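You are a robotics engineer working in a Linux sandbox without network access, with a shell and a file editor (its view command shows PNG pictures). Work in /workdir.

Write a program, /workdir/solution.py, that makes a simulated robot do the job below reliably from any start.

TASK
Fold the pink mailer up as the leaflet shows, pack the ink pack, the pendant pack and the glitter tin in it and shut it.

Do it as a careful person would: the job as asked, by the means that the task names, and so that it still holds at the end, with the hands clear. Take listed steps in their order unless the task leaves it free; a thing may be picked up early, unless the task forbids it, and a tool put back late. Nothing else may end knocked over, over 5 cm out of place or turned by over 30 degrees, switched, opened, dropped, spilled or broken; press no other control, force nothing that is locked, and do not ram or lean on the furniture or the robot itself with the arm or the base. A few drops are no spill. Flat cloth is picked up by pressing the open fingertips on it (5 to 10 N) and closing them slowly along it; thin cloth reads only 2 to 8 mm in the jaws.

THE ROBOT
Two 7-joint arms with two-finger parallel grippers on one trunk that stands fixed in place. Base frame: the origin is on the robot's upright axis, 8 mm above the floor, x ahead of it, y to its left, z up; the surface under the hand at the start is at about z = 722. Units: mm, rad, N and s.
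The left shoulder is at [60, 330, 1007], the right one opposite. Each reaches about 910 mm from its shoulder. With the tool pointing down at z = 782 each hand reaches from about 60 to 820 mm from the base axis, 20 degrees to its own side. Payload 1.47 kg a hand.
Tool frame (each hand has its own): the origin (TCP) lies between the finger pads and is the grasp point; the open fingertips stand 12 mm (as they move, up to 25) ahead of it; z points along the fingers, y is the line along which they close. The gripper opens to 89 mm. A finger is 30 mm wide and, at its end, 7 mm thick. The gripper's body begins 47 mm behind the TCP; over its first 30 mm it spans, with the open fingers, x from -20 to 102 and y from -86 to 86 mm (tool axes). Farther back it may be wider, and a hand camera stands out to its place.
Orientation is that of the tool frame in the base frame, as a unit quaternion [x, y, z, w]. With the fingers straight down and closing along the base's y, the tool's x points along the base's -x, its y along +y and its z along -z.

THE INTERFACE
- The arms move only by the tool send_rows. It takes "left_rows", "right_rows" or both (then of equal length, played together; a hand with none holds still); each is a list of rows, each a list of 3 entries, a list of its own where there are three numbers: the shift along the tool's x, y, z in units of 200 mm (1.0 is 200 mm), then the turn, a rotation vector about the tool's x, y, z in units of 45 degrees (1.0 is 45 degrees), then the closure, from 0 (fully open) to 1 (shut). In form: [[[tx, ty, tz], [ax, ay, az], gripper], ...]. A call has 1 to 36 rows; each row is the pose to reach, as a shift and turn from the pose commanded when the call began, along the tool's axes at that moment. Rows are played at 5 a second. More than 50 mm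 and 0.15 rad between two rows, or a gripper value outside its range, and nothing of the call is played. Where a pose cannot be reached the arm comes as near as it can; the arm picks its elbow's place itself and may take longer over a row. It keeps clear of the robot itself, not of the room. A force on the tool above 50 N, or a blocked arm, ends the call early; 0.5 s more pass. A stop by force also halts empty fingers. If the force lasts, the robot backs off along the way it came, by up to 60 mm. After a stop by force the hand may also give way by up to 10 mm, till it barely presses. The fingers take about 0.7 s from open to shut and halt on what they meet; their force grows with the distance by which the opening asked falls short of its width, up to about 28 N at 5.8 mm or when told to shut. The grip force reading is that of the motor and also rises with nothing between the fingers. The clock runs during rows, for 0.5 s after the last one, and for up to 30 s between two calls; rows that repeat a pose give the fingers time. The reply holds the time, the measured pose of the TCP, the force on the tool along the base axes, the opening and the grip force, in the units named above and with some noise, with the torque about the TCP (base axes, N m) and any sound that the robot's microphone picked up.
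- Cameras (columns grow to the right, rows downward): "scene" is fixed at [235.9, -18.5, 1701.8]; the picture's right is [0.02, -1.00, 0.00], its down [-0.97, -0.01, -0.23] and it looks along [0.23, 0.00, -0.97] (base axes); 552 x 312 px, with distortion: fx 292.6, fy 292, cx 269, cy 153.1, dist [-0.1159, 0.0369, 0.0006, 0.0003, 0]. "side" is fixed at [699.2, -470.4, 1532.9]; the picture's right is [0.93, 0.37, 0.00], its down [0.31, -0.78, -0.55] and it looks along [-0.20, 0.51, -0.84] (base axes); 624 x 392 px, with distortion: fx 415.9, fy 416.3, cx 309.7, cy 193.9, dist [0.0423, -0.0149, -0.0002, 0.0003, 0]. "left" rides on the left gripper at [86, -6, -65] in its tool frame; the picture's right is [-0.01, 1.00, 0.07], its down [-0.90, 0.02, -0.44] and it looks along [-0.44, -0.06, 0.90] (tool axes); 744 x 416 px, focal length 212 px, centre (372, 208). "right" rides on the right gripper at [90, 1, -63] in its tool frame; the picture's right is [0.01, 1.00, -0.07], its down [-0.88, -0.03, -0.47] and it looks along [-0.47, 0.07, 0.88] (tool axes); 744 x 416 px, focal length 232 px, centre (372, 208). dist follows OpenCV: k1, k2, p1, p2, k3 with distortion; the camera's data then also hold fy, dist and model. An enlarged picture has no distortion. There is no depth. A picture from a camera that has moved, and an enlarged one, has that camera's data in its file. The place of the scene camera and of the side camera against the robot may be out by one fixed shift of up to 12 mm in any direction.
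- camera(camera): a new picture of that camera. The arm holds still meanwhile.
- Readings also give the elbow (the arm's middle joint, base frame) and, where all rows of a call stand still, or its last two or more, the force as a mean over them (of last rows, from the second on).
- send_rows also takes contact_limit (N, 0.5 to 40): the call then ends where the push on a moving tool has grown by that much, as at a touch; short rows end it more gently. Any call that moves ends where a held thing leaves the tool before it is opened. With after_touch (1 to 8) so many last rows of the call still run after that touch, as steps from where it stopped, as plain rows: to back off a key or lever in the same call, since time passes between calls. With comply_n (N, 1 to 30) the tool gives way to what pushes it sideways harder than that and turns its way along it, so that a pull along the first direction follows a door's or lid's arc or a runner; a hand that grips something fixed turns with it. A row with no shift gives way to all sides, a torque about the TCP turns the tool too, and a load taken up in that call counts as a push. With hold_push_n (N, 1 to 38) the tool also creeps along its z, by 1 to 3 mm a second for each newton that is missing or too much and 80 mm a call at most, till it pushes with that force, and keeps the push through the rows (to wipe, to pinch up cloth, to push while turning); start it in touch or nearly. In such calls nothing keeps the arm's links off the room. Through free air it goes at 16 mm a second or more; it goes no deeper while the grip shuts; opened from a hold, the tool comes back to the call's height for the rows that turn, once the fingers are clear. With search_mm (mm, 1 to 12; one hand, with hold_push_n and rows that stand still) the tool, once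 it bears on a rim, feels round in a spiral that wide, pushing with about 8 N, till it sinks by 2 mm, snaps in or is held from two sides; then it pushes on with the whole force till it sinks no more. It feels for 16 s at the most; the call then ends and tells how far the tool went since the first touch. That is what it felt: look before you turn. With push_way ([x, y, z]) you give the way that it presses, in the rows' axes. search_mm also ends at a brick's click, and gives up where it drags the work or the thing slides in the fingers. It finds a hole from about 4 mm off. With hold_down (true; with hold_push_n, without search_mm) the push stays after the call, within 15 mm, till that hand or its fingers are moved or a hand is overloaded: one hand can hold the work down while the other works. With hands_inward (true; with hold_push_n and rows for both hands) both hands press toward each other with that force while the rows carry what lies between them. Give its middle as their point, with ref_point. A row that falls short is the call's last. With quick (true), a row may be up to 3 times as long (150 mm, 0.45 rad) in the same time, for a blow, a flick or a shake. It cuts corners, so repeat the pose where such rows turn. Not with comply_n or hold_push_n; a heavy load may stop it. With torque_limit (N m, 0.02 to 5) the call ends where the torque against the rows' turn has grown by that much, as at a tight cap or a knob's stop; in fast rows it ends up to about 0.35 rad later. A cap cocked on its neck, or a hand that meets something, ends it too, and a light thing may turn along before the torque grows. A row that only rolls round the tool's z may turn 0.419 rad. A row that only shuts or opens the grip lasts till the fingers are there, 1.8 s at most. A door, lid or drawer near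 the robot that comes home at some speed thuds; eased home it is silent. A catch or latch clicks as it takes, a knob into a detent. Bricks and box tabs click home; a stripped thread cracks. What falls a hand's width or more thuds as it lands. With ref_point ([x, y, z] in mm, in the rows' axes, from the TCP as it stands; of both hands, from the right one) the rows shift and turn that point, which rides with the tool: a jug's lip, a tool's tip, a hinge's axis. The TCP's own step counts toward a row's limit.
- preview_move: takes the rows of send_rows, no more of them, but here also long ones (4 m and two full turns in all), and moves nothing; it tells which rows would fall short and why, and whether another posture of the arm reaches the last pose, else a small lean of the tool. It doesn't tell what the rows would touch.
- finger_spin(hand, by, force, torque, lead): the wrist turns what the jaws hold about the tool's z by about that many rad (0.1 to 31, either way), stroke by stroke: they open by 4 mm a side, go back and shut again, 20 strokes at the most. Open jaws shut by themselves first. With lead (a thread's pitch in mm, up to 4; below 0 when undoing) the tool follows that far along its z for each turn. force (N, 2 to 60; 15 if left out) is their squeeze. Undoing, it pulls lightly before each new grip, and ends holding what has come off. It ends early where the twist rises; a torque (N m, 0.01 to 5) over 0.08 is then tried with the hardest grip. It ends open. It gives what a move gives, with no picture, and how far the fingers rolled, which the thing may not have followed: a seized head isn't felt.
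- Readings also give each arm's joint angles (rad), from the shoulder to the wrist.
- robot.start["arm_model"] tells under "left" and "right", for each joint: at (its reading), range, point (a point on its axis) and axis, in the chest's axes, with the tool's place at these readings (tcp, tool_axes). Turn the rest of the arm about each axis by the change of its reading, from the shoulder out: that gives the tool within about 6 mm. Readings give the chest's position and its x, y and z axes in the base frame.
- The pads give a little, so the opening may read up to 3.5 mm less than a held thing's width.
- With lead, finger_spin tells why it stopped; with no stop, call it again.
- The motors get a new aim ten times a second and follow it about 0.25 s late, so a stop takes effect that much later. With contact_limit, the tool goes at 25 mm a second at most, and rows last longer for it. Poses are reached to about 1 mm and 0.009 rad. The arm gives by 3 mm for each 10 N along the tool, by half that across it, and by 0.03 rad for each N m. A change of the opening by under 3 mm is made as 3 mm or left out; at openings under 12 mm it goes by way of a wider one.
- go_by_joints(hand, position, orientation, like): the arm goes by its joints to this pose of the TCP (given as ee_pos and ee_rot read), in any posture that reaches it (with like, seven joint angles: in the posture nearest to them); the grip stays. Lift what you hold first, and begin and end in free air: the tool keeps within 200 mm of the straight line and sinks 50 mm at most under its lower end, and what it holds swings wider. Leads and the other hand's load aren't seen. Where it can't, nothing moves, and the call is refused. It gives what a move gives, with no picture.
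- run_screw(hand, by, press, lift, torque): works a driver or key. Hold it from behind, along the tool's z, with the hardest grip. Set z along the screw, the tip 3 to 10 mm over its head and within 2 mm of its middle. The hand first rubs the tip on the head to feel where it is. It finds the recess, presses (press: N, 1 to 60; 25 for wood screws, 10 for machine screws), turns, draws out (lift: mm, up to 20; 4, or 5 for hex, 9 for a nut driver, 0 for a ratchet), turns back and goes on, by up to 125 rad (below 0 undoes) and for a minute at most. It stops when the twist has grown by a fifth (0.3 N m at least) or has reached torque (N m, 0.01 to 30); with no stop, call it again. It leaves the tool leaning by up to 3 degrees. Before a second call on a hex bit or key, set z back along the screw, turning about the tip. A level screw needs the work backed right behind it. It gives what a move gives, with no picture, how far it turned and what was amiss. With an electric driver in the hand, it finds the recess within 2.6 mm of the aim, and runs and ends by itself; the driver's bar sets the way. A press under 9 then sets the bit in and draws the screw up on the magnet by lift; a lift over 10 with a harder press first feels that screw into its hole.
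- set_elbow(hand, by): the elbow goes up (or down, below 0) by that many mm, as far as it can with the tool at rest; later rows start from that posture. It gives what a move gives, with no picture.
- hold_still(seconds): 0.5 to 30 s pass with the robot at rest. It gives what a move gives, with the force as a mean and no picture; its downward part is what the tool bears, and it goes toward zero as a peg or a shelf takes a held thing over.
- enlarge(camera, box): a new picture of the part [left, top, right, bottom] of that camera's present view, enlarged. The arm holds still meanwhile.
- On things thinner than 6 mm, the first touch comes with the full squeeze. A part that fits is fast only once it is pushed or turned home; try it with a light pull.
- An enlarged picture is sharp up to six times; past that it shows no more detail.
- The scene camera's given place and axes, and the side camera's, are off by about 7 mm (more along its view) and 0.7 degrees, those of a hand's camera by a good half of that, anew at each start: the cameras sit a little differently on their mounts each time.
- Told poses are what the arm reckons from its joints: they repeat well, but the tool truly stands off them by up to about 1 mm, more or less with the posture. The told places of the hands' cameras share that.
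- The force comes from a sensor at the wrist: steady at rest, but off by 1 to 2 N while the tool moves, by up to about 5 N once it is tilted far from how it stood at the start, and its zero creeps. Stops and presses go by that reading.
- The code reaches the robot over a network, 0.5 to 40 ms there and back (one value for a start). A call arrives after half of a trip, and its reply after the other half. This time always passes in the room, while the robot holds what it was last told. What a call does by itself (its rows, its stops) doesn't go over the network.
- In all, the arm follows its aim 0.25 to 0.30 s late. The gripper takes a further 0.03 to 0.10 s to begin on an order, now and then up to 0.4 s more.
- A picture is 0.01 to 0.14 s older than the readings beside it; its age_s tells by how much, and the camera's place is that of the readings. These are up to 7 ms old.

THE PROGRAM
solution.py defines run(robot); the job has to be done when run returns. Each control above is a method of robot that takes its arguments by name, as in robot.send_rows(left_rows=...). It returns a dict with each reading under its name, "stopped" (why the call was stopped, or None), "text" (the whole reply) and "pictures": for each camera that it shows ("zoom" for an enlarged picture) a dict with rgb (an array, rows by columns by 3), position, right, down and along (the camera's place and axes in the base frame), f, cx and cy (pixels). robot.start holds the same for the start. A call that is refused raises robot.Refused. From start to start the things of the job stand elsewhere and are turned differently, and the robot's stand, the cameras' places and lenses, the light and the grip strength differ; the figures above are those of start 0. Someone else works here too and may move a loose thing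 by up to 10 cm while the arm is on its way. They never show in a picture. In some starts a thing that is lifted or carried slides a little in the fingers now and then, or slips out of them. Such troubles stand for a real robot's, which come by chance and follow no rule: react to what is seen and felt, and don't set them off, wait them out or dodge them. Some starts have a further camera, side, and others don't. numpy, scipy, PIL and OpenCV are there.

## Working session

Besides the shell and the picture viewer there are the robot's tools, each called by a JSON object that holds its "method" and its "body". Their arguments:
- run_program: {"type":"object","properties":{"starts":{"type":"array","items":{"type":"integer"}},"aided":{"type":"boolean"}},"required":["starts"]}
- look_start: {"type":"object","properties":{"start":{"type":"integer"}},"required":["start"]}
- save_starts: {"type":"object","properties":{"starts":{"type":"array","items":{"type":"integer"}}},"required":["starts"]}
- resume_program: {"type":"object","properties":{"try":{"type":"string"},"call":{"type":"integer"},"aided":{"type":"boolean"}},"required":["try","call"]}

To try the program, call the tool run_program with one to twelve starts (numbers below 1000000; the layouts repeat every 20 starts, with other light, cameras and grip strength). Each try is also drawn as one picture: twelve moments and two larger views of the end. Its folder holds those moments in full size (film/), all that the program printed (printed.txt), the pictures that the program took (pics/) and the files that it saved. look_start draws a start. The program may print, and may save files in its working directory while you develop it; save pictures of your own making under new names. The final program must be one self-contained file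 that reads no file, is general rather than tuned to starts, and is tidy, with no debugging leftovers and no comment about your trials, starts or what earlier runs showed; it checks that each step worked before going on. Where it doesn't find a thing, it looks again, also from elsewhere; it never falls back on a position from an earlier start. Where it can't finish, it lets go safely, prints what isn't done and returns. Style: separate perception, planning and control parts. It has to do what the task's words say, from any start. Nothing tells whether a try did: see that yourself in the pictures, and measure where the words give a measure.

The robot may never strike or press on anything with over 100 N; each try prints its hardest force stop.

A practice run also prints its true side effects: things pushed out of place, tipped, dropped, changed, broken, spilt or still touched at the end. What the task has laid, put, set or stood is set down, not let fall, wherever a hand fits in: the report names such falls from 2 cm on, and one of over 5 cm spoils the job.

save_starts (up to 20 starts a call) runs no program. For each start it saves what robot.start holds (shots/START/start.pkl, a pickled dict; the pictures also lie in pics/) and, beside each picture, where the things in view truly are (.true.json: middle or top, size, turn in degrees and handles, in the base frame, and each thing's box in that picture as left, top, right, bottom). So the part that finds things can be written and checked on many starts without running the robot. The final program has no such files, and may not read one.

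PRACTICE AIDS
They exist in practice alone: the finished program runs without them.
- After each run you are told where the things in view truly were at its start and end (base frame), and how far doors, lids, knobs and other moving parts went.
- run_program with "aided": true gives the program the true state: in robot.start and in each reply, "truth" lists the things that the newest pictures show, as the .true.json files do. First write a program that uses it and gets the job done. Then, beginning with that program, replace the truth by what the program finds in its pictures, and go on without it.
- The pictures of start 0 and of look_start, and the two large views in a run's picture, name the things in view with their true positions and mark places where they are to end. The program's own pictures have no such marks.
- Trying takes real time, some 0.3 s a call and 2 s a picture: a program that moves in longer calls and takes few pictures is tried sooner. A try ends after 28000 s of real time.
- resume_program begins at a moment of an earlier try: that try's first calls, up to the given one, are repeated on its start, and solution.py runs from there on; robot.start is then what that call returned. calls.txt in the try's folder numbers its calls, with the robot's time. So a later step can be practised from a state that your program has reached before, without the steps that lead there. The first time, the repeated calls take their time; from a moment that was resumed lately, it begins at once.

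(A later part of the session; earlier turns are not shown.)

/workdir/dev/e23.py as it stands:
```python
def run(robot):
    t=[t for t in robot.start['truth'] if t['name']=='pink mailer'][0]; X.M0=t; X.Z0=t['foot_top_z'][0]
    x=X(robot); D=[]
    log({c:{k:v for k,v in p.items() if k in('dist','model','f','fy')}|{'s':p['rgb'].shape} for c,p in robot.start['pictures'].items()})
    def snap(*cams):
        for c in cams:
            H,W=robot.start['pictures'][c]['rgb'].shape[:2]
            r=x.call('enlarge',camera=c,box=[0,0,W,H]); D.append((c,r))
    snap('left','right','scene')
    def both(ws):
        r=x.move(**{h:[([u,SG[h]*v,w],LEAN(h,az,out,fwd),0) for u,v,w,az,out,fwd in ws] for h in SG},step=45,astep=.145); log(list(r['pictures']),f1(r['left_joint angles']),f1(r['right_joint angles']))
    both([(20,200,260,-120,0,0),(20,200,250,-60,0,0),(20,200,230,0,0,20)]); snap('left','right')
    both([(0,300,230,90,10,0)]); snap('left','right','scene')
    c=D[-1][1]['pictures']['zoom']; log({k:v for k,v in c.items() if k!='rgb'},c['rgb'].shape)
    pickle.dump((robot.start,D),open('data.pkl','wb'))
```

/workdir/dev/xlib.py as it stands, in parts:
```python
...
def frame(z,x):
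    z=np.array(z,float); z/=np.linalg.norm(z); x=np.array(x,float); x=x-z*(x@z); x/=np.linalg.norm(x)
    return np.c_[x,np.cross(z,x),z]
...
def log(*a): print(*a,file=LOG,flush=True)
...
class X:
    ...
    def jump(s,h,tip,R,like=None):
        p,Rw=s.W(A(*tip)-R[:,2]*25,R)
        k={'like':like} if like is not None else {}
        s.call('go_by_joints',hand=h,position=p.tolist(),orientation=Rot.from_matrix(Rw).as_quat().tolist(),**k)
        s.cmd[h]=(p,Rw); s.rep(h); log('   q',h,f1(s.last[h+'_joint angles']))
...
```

View /workdir/v/b.png

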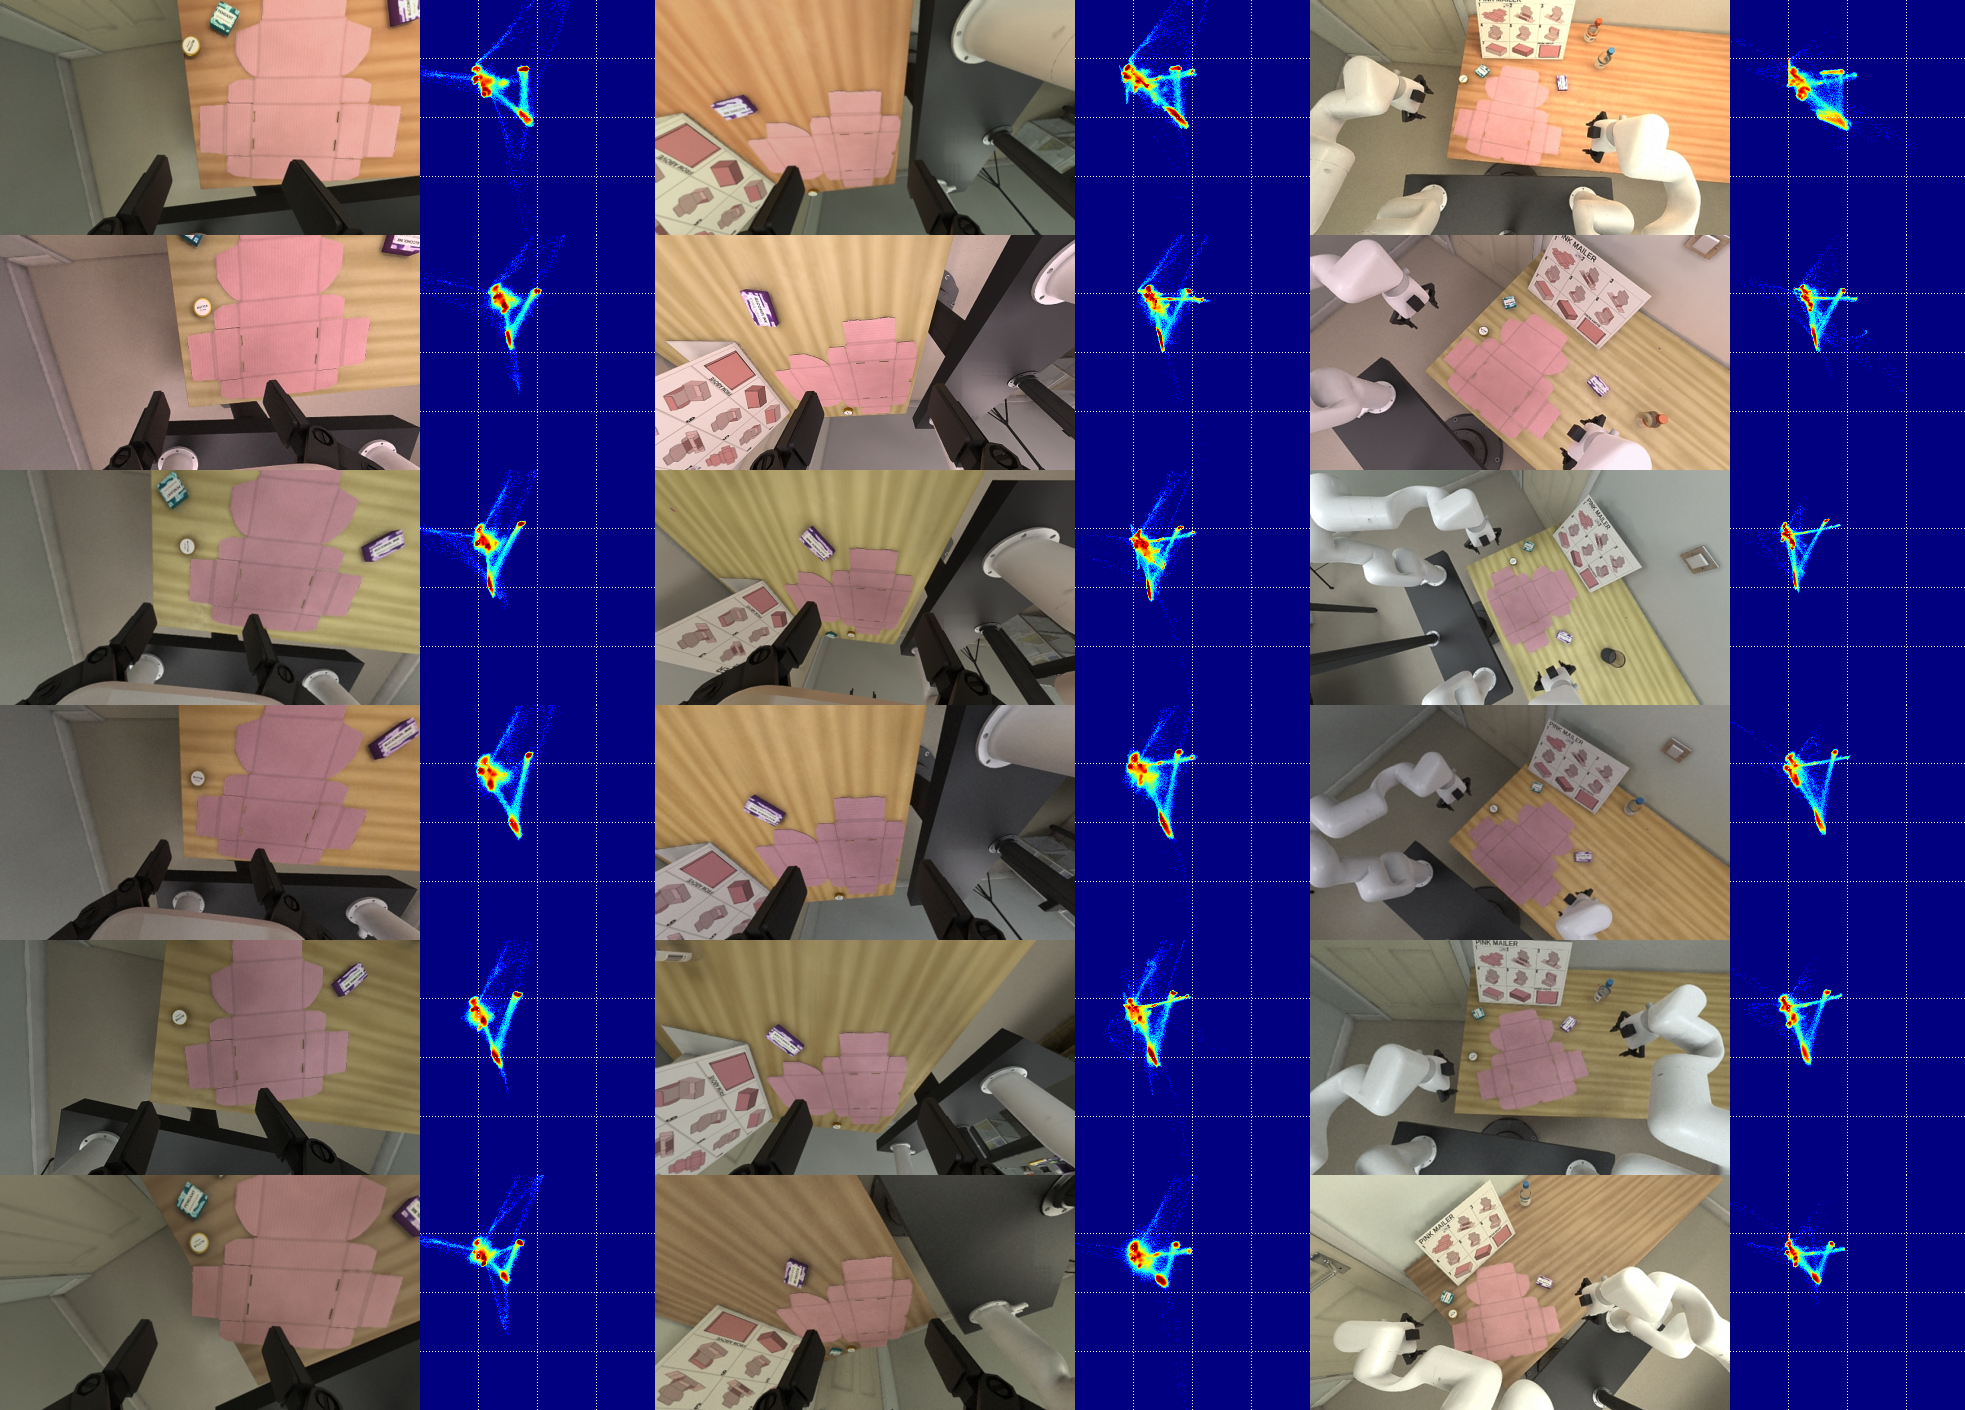

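```bash
cd /workdir && mkdir -p src && cat > src/00_base.py <<'E'
"""Folds the pink mailer as its leaflet shows, packs three things in it and shuts it.

Parts: geometry, models, perception, planning, control, the job.
Lengths are in mm and angles in degrees. Most places are given in the mailer's frame: the origin
lies on the table under the middle of its floor, u points to the lid, v to the left and w up.
"""
from collections import namedtuple

import cv2
import numpy as np
from scipy.spatial.transform import Rotation

# ======================================================================== geometry

U, V, W = np.eye(3)
HANDS = ("left", "right")
SIDE = {"left": 1, "right": -1}
OTHER = {"left": "right", "right": "left"}


class Trouble(Exception):
    """A step did not go as planned."""


def vec(*values):
    return np.array(values, float)


def sin(angle):
    return np.sin(np.radians(angle))


def cos(angle):
    return np.cos(np.radians(angle))


def wrap(angle, period=360):
    return (angle + period / 2) % period - period / 2


def steps(first, last, size):
    """Evenly spaced values from first to last, at most size apart."""
    return np.linspace(first, last, int(np.ceil(abs(last - first) / size)) + 1)


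def turn(axis, angle):
    """The rotation about a unit axis."""
    x, y, z = axis
    cross = np.array([[0, -z, y], [z, 0, -x], [-y, x, 0]], float)
    return np.eye(3) + sin(angle) * cross + (1 - cos(angle)) * cross @ cross


def rectangle(u0, u1, v0, v1):
    return [(u0, v0), (u1, v0), (u1, v1), (u0, v1)]


def raised(outline, height):
    """Plane points as points in space at one height."""
    return np.c_[np.asarray(outline, float), np.full(len(outline), float(height))]
E
cat > src/10_model.py <<'E'
# ======================================================================== models

CARD = 3.0                   # thickness; the creases lie at half of it
FLOOR_U, FLOOR_V = 71.4, 113.3
WALL = 68.0                  # from crease to crease
RIM = WALL + CARD / 2        # height of the upper creases
EAR_V, WING_V = 110.0, 102.3
LID, LEDGE = 140.0, 6.6


class Panel:
    """A flat convex piece of the blank that is creased to its parent."""

    def __init__(self, parent, pivot, axis, outline, creased):
        self.parent, self.pivot, self.axis = parent, vec(*pivot, CARD / 2), axis
        self.outline = np.array(outline, float)
        along = np.roll(self.outline, -1, 0) - self.outline
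        outward = along[:, ::-1] * (1, -1) / np.linalg.norm(along, axis=1)[:, None]
        outward *= np.sign(((self.outline - self.outline.mean(0)) * outward).sum(1))[:, None]
        self.normals = np.vstack([W, -W, raised(outward, 0)])
        self.offsets = np.r_[CARD, 0, (outward * self.outline).sum(1)]
        self.is_cut = np.array([False, False] + [i not in creased for i in range(len(along))])
        marks = []
        for corner, edge, normal in zip(self.outline, along, outward):
            length = np.linalg.norm(edge)
            count = int(length / 7)
            marks += [(*(corner + edge * (i + 0.5) / count), face, *(edge / length), 0, *normal, 0)
                      for i in range(count) for face in (0, CARD)]
        self.marks = np.reshape(marks, (-1, 3, 3))     # point, direction of its edge, outward

    def distance(self, points):
        """A lower bound of the points' distances from the panel, in the panel's frame."""
        return (points @ self.normals.T - self.offsets).max(1)


def make_panels():
    back, top = FLOOR_U + WALL, FLOOR_V + WALL
    tuck, inner = back + LID, top + LEDGE
    corner = [(tuck + 38 + 24 * sin(a), 76 + 24 * cos(a)) for a in (0, 30, 60, 90)]
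    flap = [(tuck, -100), (tuck, 100)] + corner + [(u, -v) for u, v in corner[::-1]]
    ear = [(74, EAR_V), (137, EAR_V), (134, 153), (121, 177), (78, 177)]
    wing = [(274, WING_V), (141, WING_V), (150, 124), (165, 139), (183, 151), (200, 160), (251, 160)]
    panels = {
        "floor": Panel(None, (0, 0), W, rectangle(-FLOOR_U, FLOOR_U, -FLOOR_V, FLOOR_V), (0, 1, 2, 3)),
        "front": Panel("floor", (-FLOOR_U, 0), V, rectangle(-139, -FLOOR_U, -EAR_V, EAR_V), (0, 1, 2)),
        "back": Panel("floor", (FLOOR_U, 0), -V, rectangle(FLOOR_U, back, -EAR_V, EAR_V), (0, 1, 2, 3)),
        "lid": Panel("back", (back, 0), -V, rectangle(back, tuck, -WING_V, WING_V), (0, 1, 2, 3)),
        "flap": Panel("lid", (tuck, 0), -V, flap, (0,)),
    }
    for hand, side in SIDE.items():
        for name, parent, v, outline, creased in (
                ("front ear", "front", EAR_V, np.multiply(ear, (-1, 1)), (0,)),
                ("back ear", "back", EAR_V, ear, (0,)),
                ("outer", "floor", FLOOR_V, rectangle(-73, 73, FLOOR_V, top), (0, 2)),
                ("ledge", hand + " outer", top, rectangle(-68.7, 68.7, top, inner), (0, 2)),
                ("inner", hand + " ledge", inner, [(-68.5, inner), (68.5, inner), (65.7, 254), (-65.7, 254)], (0,)),
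                ("wing", "lid", WING_V, wing, (0,))):
            panels[f"{hand} {name}"] = Panel(parent, (0, side * v), side * U, np.multiply(outline, (1, side)), creased)
        wall = panels[hand + " inner"]
        wall.marks = wall.marks[abs(abs(wall.marks[:, 0, 0]) - 38) > 17]     # the tabs stand out here
    return panels


PANELS = make_panels()
NOTHING, FACE, CUT = range(3)


class Mailer:
    """Where the mailer stands and how far each of its creases is bent."""

    def __init__(self, origin, yaw, bends=None):
        self.origin, self.yaw, self.axes = np.array(origin, float), yaw, turn(W, yaw)
        self.bends = dict.fromkeys(PANELS, 0.0) | (bends or {})

    def bent(self, bends):
        return Mailer(self.origin, self.yaw, self.bends | bends)

    def world(self, points):
        return self.origin + np.asarray(points) @ self.axes.T

    def local(self, points):
        return (points - self.origin) @ self.axes

    def frames(self):
        """For each panel the rotation and shift from the flat blank to the base frame."""
        frames = {None: (self.axes, self.origin)}
        for name, panel in PANELS.items():
            axes, shift = frames[panel.parent]
            bend = turn(panel.axis, self.bends[name])
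            frames[name] = (axes @ bend, shift + axes @ (panel.pivot - bend @ panel.pivot))
        del frames[None]
        return frames

    def outlines(self):
        return [raised(PANELS[name].outline, CARD / 2) @ axes.T + shift
                for name, (axes, shift) in self.frames().items()]

    def distance(self, points):
        return np.min([PANELS[name].distance((points - shift) @ axes)
                       for name, (axes, shift) in self.frames().items()], axis=0)

    def cast(self, eye, rays):
        """What each ray from the eye meets first, and after how many of its lengths."""
        depth, kind = np.full(len(rays), np.inf), np.full(len(rays), NOTHING)
        for name, (axes, shift) in self.frames().items():
            panel = PANELS[name]
            normals = panel.normals @ axes.T
            slope = normals @ rays.T + 1e-12
            meet = (panel.offsets - normals @ (eye - shift))[:, None] / slope
            entries = np.where(slope < 0, meet, -np.inf)
            entry = entries.max(0)
            hit = (entry > 0) & (entry < np.where(slope > 0, meet, np.inf).min(0)) & (entry < depth)
            depth[hit] = entry[hit]
            kind[hit] = np.where(panel.is_cut[entries[:, hit].argmax(0)], CUT, FACE)
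        return kind, depth


OPEN = 89.0                  # the jaws' full opening
TIP = 25.0                   # from the TCP to the shut fingertips
FINGER = 15.5                # half a finger's width


def setback(gap):
    """How far the fingertips draw back as the jaws open."""
    return 54.4 - np.sqrt(55 ** 2 - (gap / 2 - 8.5) ** 2)


def hand_blocks(gap):
    """The hand as blocks (x0, x1, y0, y1, z0, z1) in tool axes, from the shut fingertips."""
    half, z = gap / 2, -setback(gap)
    blocks = [(-21, 21, -32, 32, -100, -72), (-36, 36, -52, 52, -175, -100), (-57, -30, -22, 22, -143, -105),
              (30, 80, -7, 7, -125, -108), (72, 112, -20, 20, -125, -86), (-42, 42, -42, 42, -300, -175)]
    finger = [(FINGER, half, half + 7, z - 12, z), (FINGER, half, half + 14, z - 40, z - 12),
              (FINGER, half + 2, half + 26, z - 54, z - 40), (FINGER, half + 8, half + 34, z - 68, z - 54),
              (11, 30, 52 + 0.8 * half, -115, -60 - 0.6 * half)]
    return blocks + [(-x, x, side * y0, side * y1, z0, z1) for x, y0, y1, z0, z1 in finger for side in (1, -1)]


def block_points(block, spacing=1000):
    grid = np.meshgrid(*(steps(low, high, spacing) for low, high in np.reshape(block, (3, 2))))
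    return np.stack(grid, -1).reshape(-1, 3)
E
cat > src/20_perception.py <<'E'
# ======================================================================== perception

class Camera:
    """What has been learnt about one camera: the error of its told place, and its colours."""

    def __init__(self, name):
        self.name = name
        self.error = np.zeros(6)
        self.spread = np.repeat((4.0, 0.5) if name in HANDS else (15.0, 0.8), 3)
        self.grey = self.unmix = None


def chroma(rgb):
    """Red and blue against green, whatever the brightness."""
    level = np.log(rgb + 8)
    return level[..., ::2] - level[..., 1:2]


class View:
    """One undistorted picture."""

    def __init__(self, camera, picture, robot_parts=()):
        self.camera = camera
        self.rgb = np.asarray(picture["rgb"], np.float32)
        self.position = vec(*picture["position"])
        self.axes = np.c_[picture["right"], picture["down"], picture["along"]]
        self.f, self.centre = picture["f"], vec(picture["cx"], picture["cy"]) - 0.5
        self.robot = self.cover(robot_parts)

    def place(self, error=None):
        error = self.camera.error if error is None else error
        return (self.position + self.axes @ error[:3],
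                self.axes @ Rotation.from_rotvec(error[3:], degrees=True).as_matrix())

    def project(self, points, error=None):
        """The points' pixels and depths."""
        eye, axes = self.place(error)
        seen = (points - eye) @ axes
        return self.centre + self.f * seen[..., :2] / np.maximum(seen[..., 2:], 5), seen[..., 2]

    def rays(self, pixels):
        return raised((pixels - self.centre) / self.f, 1) @ self.place()[1].T

    def cover(self, bodies):
        """A mask of the pixels that these convex bodies hide."""
        mask = np.zeros(self.rgb.shape[:2], np.uint8)
        for body in bodies:
            pixels, depth = self.project(body)
            if depth.max() > 25:
                cv2.fillConvexPoly(mask, cv2.convexHull(np.int32(np.round(pixels.clip(-9000, 9000)))), 1)
        return mask

    def colours(self, pixels):
        """The colours at these pixels; not a number off the picture and on the robot."""
        rgb = np.where(self.robot[..., None], np.float32("nan"), self.rgb)
        return cv2.remap(rgb, np.float32(pixels), None, cv2.INTER_LINEAR, borderValue=(np.nan,) * 3)

    def shares(self, rgb):
        """How much of the card's colour and of the table's there is in each colour."""
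        shares = (chroma(rgb) - self.camera.grey) @ self.camera.unmix
        return shares[..., 0], shares[..., 1]


class Plan:
    """A grid on a level plane, to look at pictures from straight above."""

    def __init__(self, middle, reach, cell):
        self.cell, self.corner = cell, middle - vec(reach, reach, 0)
        count = int(2 * reach / cell) + 1
        columns, rows = np.meshgrid(np.arange(count), np.arange(count))
        self.points = self.corner + cell * np.dstack([columns, rows, 0 * rows])

    def colours(self, view):
        return view.colours(view.project(self.points)[0])

    def shadow(self, view, outlines):
        """A mask of the cells that these outlines hide from the view's camera."""
        eye, mask = view.place()[0], np.zeros(self.points.shape[:2], np.uint8)
        for outline in outlines:
            drop = np.maximum(eye[2] - outline[:, 2:], 10)
            cells = (eye + (outline - eye) * (eye[2] - self.corner[2]) / drop - self.corner)[:, :2] / self.cell
            cv2.fillConvexPoly(mask, np.int32(np.round(cells * 8)), 1, shift=3)
        return mask


def grown(mask, cells):
    return cv2.dilate(np.uint8(mask), cv2.getStructuringElement(cv2.MORPH_ELLIPSE, (2 * cells + 1,) * 2)) > 0


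def sweep_for_mailer(view, mailer, reach, yaws):
    """The place within reach at which the mailer's outline best matches what is pink in the view."""
    cell, half = 5, 400
    plan = Plan(mailer.origin, reach + half, cell)
    pink = chroma(plan.colours(view)).sum(-1)
    pink = np.float32(np.nan_to_num(pink - np.nanmedian(pink)).clip(-0.3, 0.5))
    stencil, found = Plan(mailer.origin, half, cell), []
    for yaw in yaws:
        inside = stencil.shadow(view, Mailer(mailer.origin, yaw, mailer.bends).outlines()) > 0
        around = grown(inside, 4) & ~inside
        match = cv2.matchTemplate(pink, np.float32(inside / inside.sum() - around / around.sum()), cv2.TM_CCORR)
        _, score, _, best = cv2.minMaxLoc(match)
        found.append((score, Mailer(mailer.origin + vec(*best, 0) * cell - vec(reach, reach, 0), yaw, mailer.bends)))
    return max(found, key=lambda entry: entry[0])


def learn_colours(view, mailer):
    """Takes the colours of card, table and grey things from a view of the mailer."""
    plan = Plan(mailer.world((100, 0, 0)), 330, 4)
    tints, inside = chroma(plan.colours(view)), plan.shadow(view, mailer.outlines()) > 0
    card = np.nanmedian(tints[~grown(~inside, 4)], axis=0)
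    table = np.nanmedian(tints[grown(inside, 12) & ~grown(inside, 4)], axis=0)
    tints = chroma(view.rgb[::3, ::3]).reshape(-1, 2)
    rest = tints[(np.linalg.norm(tints - card, axis=1) > 0.15) & (np.linalg.norm(tints - table, axis=1) > 0.15)]
    if len(rest) < 100:
        raise Trouble(f"the {view.camera.name} camera doesn't show the mailer")
    view.camera.grey = np.median(rest, axis=0)
    view.camera.unmix = np.linalg.pinv(np.array([card, table]) - view.camera.grey, 0.08)


Borders = namedtuple("Borders", "panel point pixel normal scale")


def borders(view, mailer, names=PANELS):
    """The points at which the view should show the card's pink end, with the way out of the pink."""
    frames, order = mailer.frames(), list(PANELS)
    panel = np.concatenate([np.full(len(PANELS[name].marks), order.index(name)) for name in names])
    point = np.vstack([PANELS[name].marks[:, 0] for name in names])
    marks = np.vstack([PANELS[name].marks @ frames[name][0].T + np.outer(U, frames[name][1]) for name in names])
    pixel, depth = view.project(marks[:, 0])
    along = view.project(marks[:, 0] + marks[:, 1])[0] - pixel
    outward = view.project(marks[:, 0] + marks[:, 2])[0] - pixel
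    normal = along[:, ::-1] * (1, -1) / (np.linalg.norm(along, axis=1)[:, None] + 1e-9)
    normal *= np.sign((normal * outward).sum(1))[:, None]
    keep = np.flatnonzero((depth > 30) & (pixel > 2).all(1) & (pixel < vec(*view.rgb.shape[1::-1]) - 3).all(1))
    aside = np.vstack([pixel[keep] + normal[keep] * offset for offset in (-2.5, -0.05, 0.5, 2)])
    kind, reach = (np.reshape(values, (4, -1)) for values in mailer.cast(view.place()[0], view.rays(aside)))
    keep = keep[(kind[:2] == FACE).all(0) & (kind[2:] != FACE).all(0) & (abs(reach[1] - depth[keep]) < 2.5)]
    return Borders(panel[keep], point[keep], pixel[keep], normal[keep], view.f / depth[keep])


def border_misses(view, expected, reach):
    """How many pixels out from each expected border the pink does end.

    It is infinite where no end lies within reach (mm), and not a number where the view is blocked.
    """
    if not len(expected.pixel):
        return np.zeros(0)
    limit = np.clip(reach * expected.scale, 2.5, 40)
    offsets = np.arange(-int(limit.max()) - 4, int(limit.max()) + 5)
    lines = expected.pixel[:, None] + offsets[:, None] * expected.normal[:, None]
    along = (expected.normal[:, ::-1] * (1, -1) * np.clip(expected.scale, 0.6, 3)[:, None])[:, None]
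    strips = view.colours(np.hstack([lines + along * shift for shift in (-3, -1.5, 0, 1.5, 3)]))
    card = view.shares(strips.reshape(len(lines), 5, -1, 3).mean(1))[0].clip(0, 1.3)
    fall = (card[:, :-4] + card[:, 1:-3] - card[:, 3:-1] - card[:, 4:]) / 2
    sharp = card[:, 1:-3] - card[:, 3:-1] + fall / 2
    before, here, after = sharp[:, :-2], sharp[:, 1:-1], sharp[:, 2:]
    places = offsets[3:-3] + (after - before) / (2 * np.maximum(2 * here - before - after, 1e-6))
    peaks = (here >= before) & (here > after) & (fall[:, 1:-1] > 0.4) & (abs(places) < limit[:, None])
    places = np.where(peaks, places, np.inf)
    misses = places[np.arange(len(places)), abs(places).argmin(1)]
    return np.where(np.isnan(here[:, here.shape[1] // 2]), np.nan, misses)


def agreement(views, mailer, names=PANELS, slack=2.0):
    """How many of the expected borders the views bear out, and how many they don't."""
    found = missing = 0.0
    for view in views:
        expected = borders(view, mailer, names)
        misses = border_misses(view, expected, 2 * slack) / np.maximum(slack * expected.scale, 1.2)
        fits = np.exp(-misses[~np.isnan(misses)] ** 2 / 2)
        found, missing = found + fits.sum(), missing + (1 - fits).sum()
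    return found, missing


def carried_by(crease):
    """The panels that a crease moves."""
    names = [crease]
    for name, panel in PANELS.items():
        if panel.parent in names:
            names.append(name)
    return names


def scan_crease(views, mailer, crease, angles):
    """The mailer with that crease at the angle which the views bear out best."""
    def merit(angle):
        found, missing = agreement(views, mailer.bent({crease: angle}), carried_by(crease), 3.0)
        return found - 0.4 * missing - 0.02 * abs(angle - mailer.bends[crease])
    return mailer.bent({crease: max(angles, key=merit)})


def fit_mailer(views, prior, creases=(), reaches=(12, 7, 4, 2.5), calibrate=False):
    """Adjusts the mailer's place and these creases till its borders lie on those in the views.

    With calibrate, the table's height and the cameras' errors are adjusted as well.
    """
    cameras = list(dict.fromkeys(view.camera for view in views)) if calibrate else []
    spread = np.concatenate([(15, 15, 20 if calibrate else 0.05, 5), np.full(len(creases), 4.0)]
                            + [camera.spread for camera in cameras])
    values = np.concatenate([np.zeros(4 + len(creases))] + [camera.error for camera in cameras])

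    def unpack(values):
        bends = {name: prior.bends[name] + change for name, change in zip(creases, values[4:])}
        return (Mailer(prior.origin + values[:3], prior.yaw + values[3], prior.bends | bends),
                dict(zip(cameras, values[4 + len(creases):].reshape(-1, 6))))

    def residuals(values):
        mailer, errors = unpack(values)
        axes, shifts = map(np.array, zip(*mailer.frames().values()))
        parts = []
        for view, seen in matches:
            points = np.einsum("nij,nj->ni", axes[seen.panel], seen.point) + shifts[seen.panel]
            miss = ((view.project(points, errors.get(view.camera))[0] - seen.pixel) * seen.normal).sum(1)
            parts.append(miss / np.hypot(0.5, 0.6 * seen.scale))
        return np.concatenate(parts)

    for reach in reaches:
        matches = []
        for view in views:
            expected = borders(view, unpack(values)[0])
            misses = border_misses(view, expected, reach)
            seen = Borders(*(field[np.isfinite(misses)] for field in expected))
            matches.append((view, seen._replace(pixel=seen.pixel + seen.normal * misses[np.isfinite(misses), None])))
        start, nudges = residuals(values), 0.01 * np.eye(len(values))
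        slopes = np.array([residuals(values + nudge) - start for nudge in nudges]).T / 0.01
        change = np.zeros(len(values))
        for width in (reach / 2, reach / 3, reach / 4, reach / 4, reach / 4):
            weighted = slopes.T * 0.25 / (1 + ((start + slopes @ change) / max(width, 1)) ** 2)
            change = np.linalg.solve(weighted @ slopes + np.diag(spread ** -2.0), -weighted @ start - values / spread ** 2)
        values = values + change
        for camera, error in unpack(values)[1].items():
            camera.error = error
    return unpack(values)[0]
E
cat > dev/lib.py <<'E'
"""exec the src modules into this namespace + debugging helpers"""
import glob,pickle,json,time,sys
for _f in sorted(glob.glob('/workdir/src/*.py')): exec(compile(open(_f).read(),_f,'exec'))
np.set_printoptions(precision=2,suppress=True,linewidth=200)
def overlay(view,m,k=1.):
    im=cv2.resize(np.uint8(view.rgb[...,::-1]*np.where(view.robot[...,None],(1,.8,.6),1)),None,fx=k,fy=k,interpolation=cv2.INTER_CUBIC if k>1 else cv2.INTER_AREA)
    b=borders(view,m); ms=border_misses(view,b,3)
    for p,d in zip(b.pixel,ms):
        if not np.isnan(d): cv2.circle(im,tuple(np.int32(((p+.5)*k-.5)*16)),16,(0,255,0) if abs(d)<1.5 else (0,255,255) if np.isfinite(d) else (255,0,0),-1,cv2.LINE_AA,4)
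    return im
def montage(ims,n,f='/workdir/v/b.png'):
    H=max(i.shape[0] for i in ims); Wd=max(i.shape[1] for i in ims)
    ims=[np.pad(i,((0,H-i.shape[0]),(0,Wd-i.shape[1]),(0,0))) for i in ims]; ims+=[ims[0]*0]*(-len(ims)%n)
    cv2.imwrite(f,np.vstack([np.hstack(ims[i:i+n]) for i in range(0,len(ims),n)]))
def parts_of(r):
    out=[]
    for h in HANDS:
        R=Rotation.from_quat(r[h+'_ee_rot']).as_matrix(); t=vec(*r[h+'_ee_pos'])+R[:,2]*TIP
        out+=[block_points(b)@R.T+t for b in hand_blocks(min(89,max(0,r[h+'_finger_gap'])))]
    return out
E
cat > dev/t1.py <<'E'
from lib import *
ims=[]; RES={}
for s in(0,3,5,14,15,18):
    st,D=pickle.load(open(f'/workdir/runs/033_start{s}/data.pkl','rb')); t0=time.time()
    cams={c:Camera(c) for c in('scene','left','right')}
    vs=[View(cams[c],r['pictures']['zoom'],parts_of(r)) for c,r in D]
    sc,m=sweep_for_mailer(vs[2],Mailer((420,0,730),0),250,range(-50,51,3)); T=[t for t in st['truth'] if t['name']=='pink mailer'][0]
    print(s,'true',T['centre'],T['foot_top_z'],T['yaw']+90,'coarse',round(sc,2),m.origin,m.yaw,round(time.time()-t0,1))
    for i in(3,4,7): learn_colours(vs[i],m)
    m=fit_mailer(vs,m,reaches=(30,20,12,7,4,2.5,2.5),calibrate=True)
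    print('  fit',m.origin,round(m.yaw,2),np.array(agreement(vs,m)),round(time.time()-t0,1),*[c.error for c in cams.values()])
    for v in vs:
        b=borders(v,m); ms=border_misses(v,b,4)/b.scale
        for p,q,d in zip(b.panel,b.point,ms):
            if np.isfinite(d): RES.setdefault((list(PANELS)[p].replace('left ','').replace('right ',''),round(q[0]),abs(round(q[1]))),[]).append(d)
    print('  single',*[np.r_[(k:=fit_mailer([v],m,reaches=(3,2.5))).origin[:2]-m.origin[:2],k.yaw-m.yaw].round(1) for v in vs])
    if s in(0,18): ims+=[overlay(vs[i],m) for i in(3,6,2)]
montage(ims,2)
for n in dict.fromkeys(k[0] for k in RES): print(n,*[f'{k[1]},{k[2]}:{np.median(v):.1f}' for k,v in sorted(RES.items()) if k[0]==n and len(v)>10])
E
cd dev && python3 t1.py
```

```text
Traceback (most recent call last):
  File "/workdir/dev/t1.py", line 6, in <module>
    vs=[View(cams[c],r['pictures']['zoom'],parts_of(r)) for c,r in D]
                                           ~~~~~~~~^^^
  File "/workdir/dev/lib.py", line 18, in parts_of
    R=Rotation.from_quat(r[h+'_ee_rot']).as_matrix(); t=vec(*r[h+'_ee_pos'])+R[:,2]*TIP
                         ~^^^^^^^^^^^^^
KeyError: 'left_ee_rot'
```

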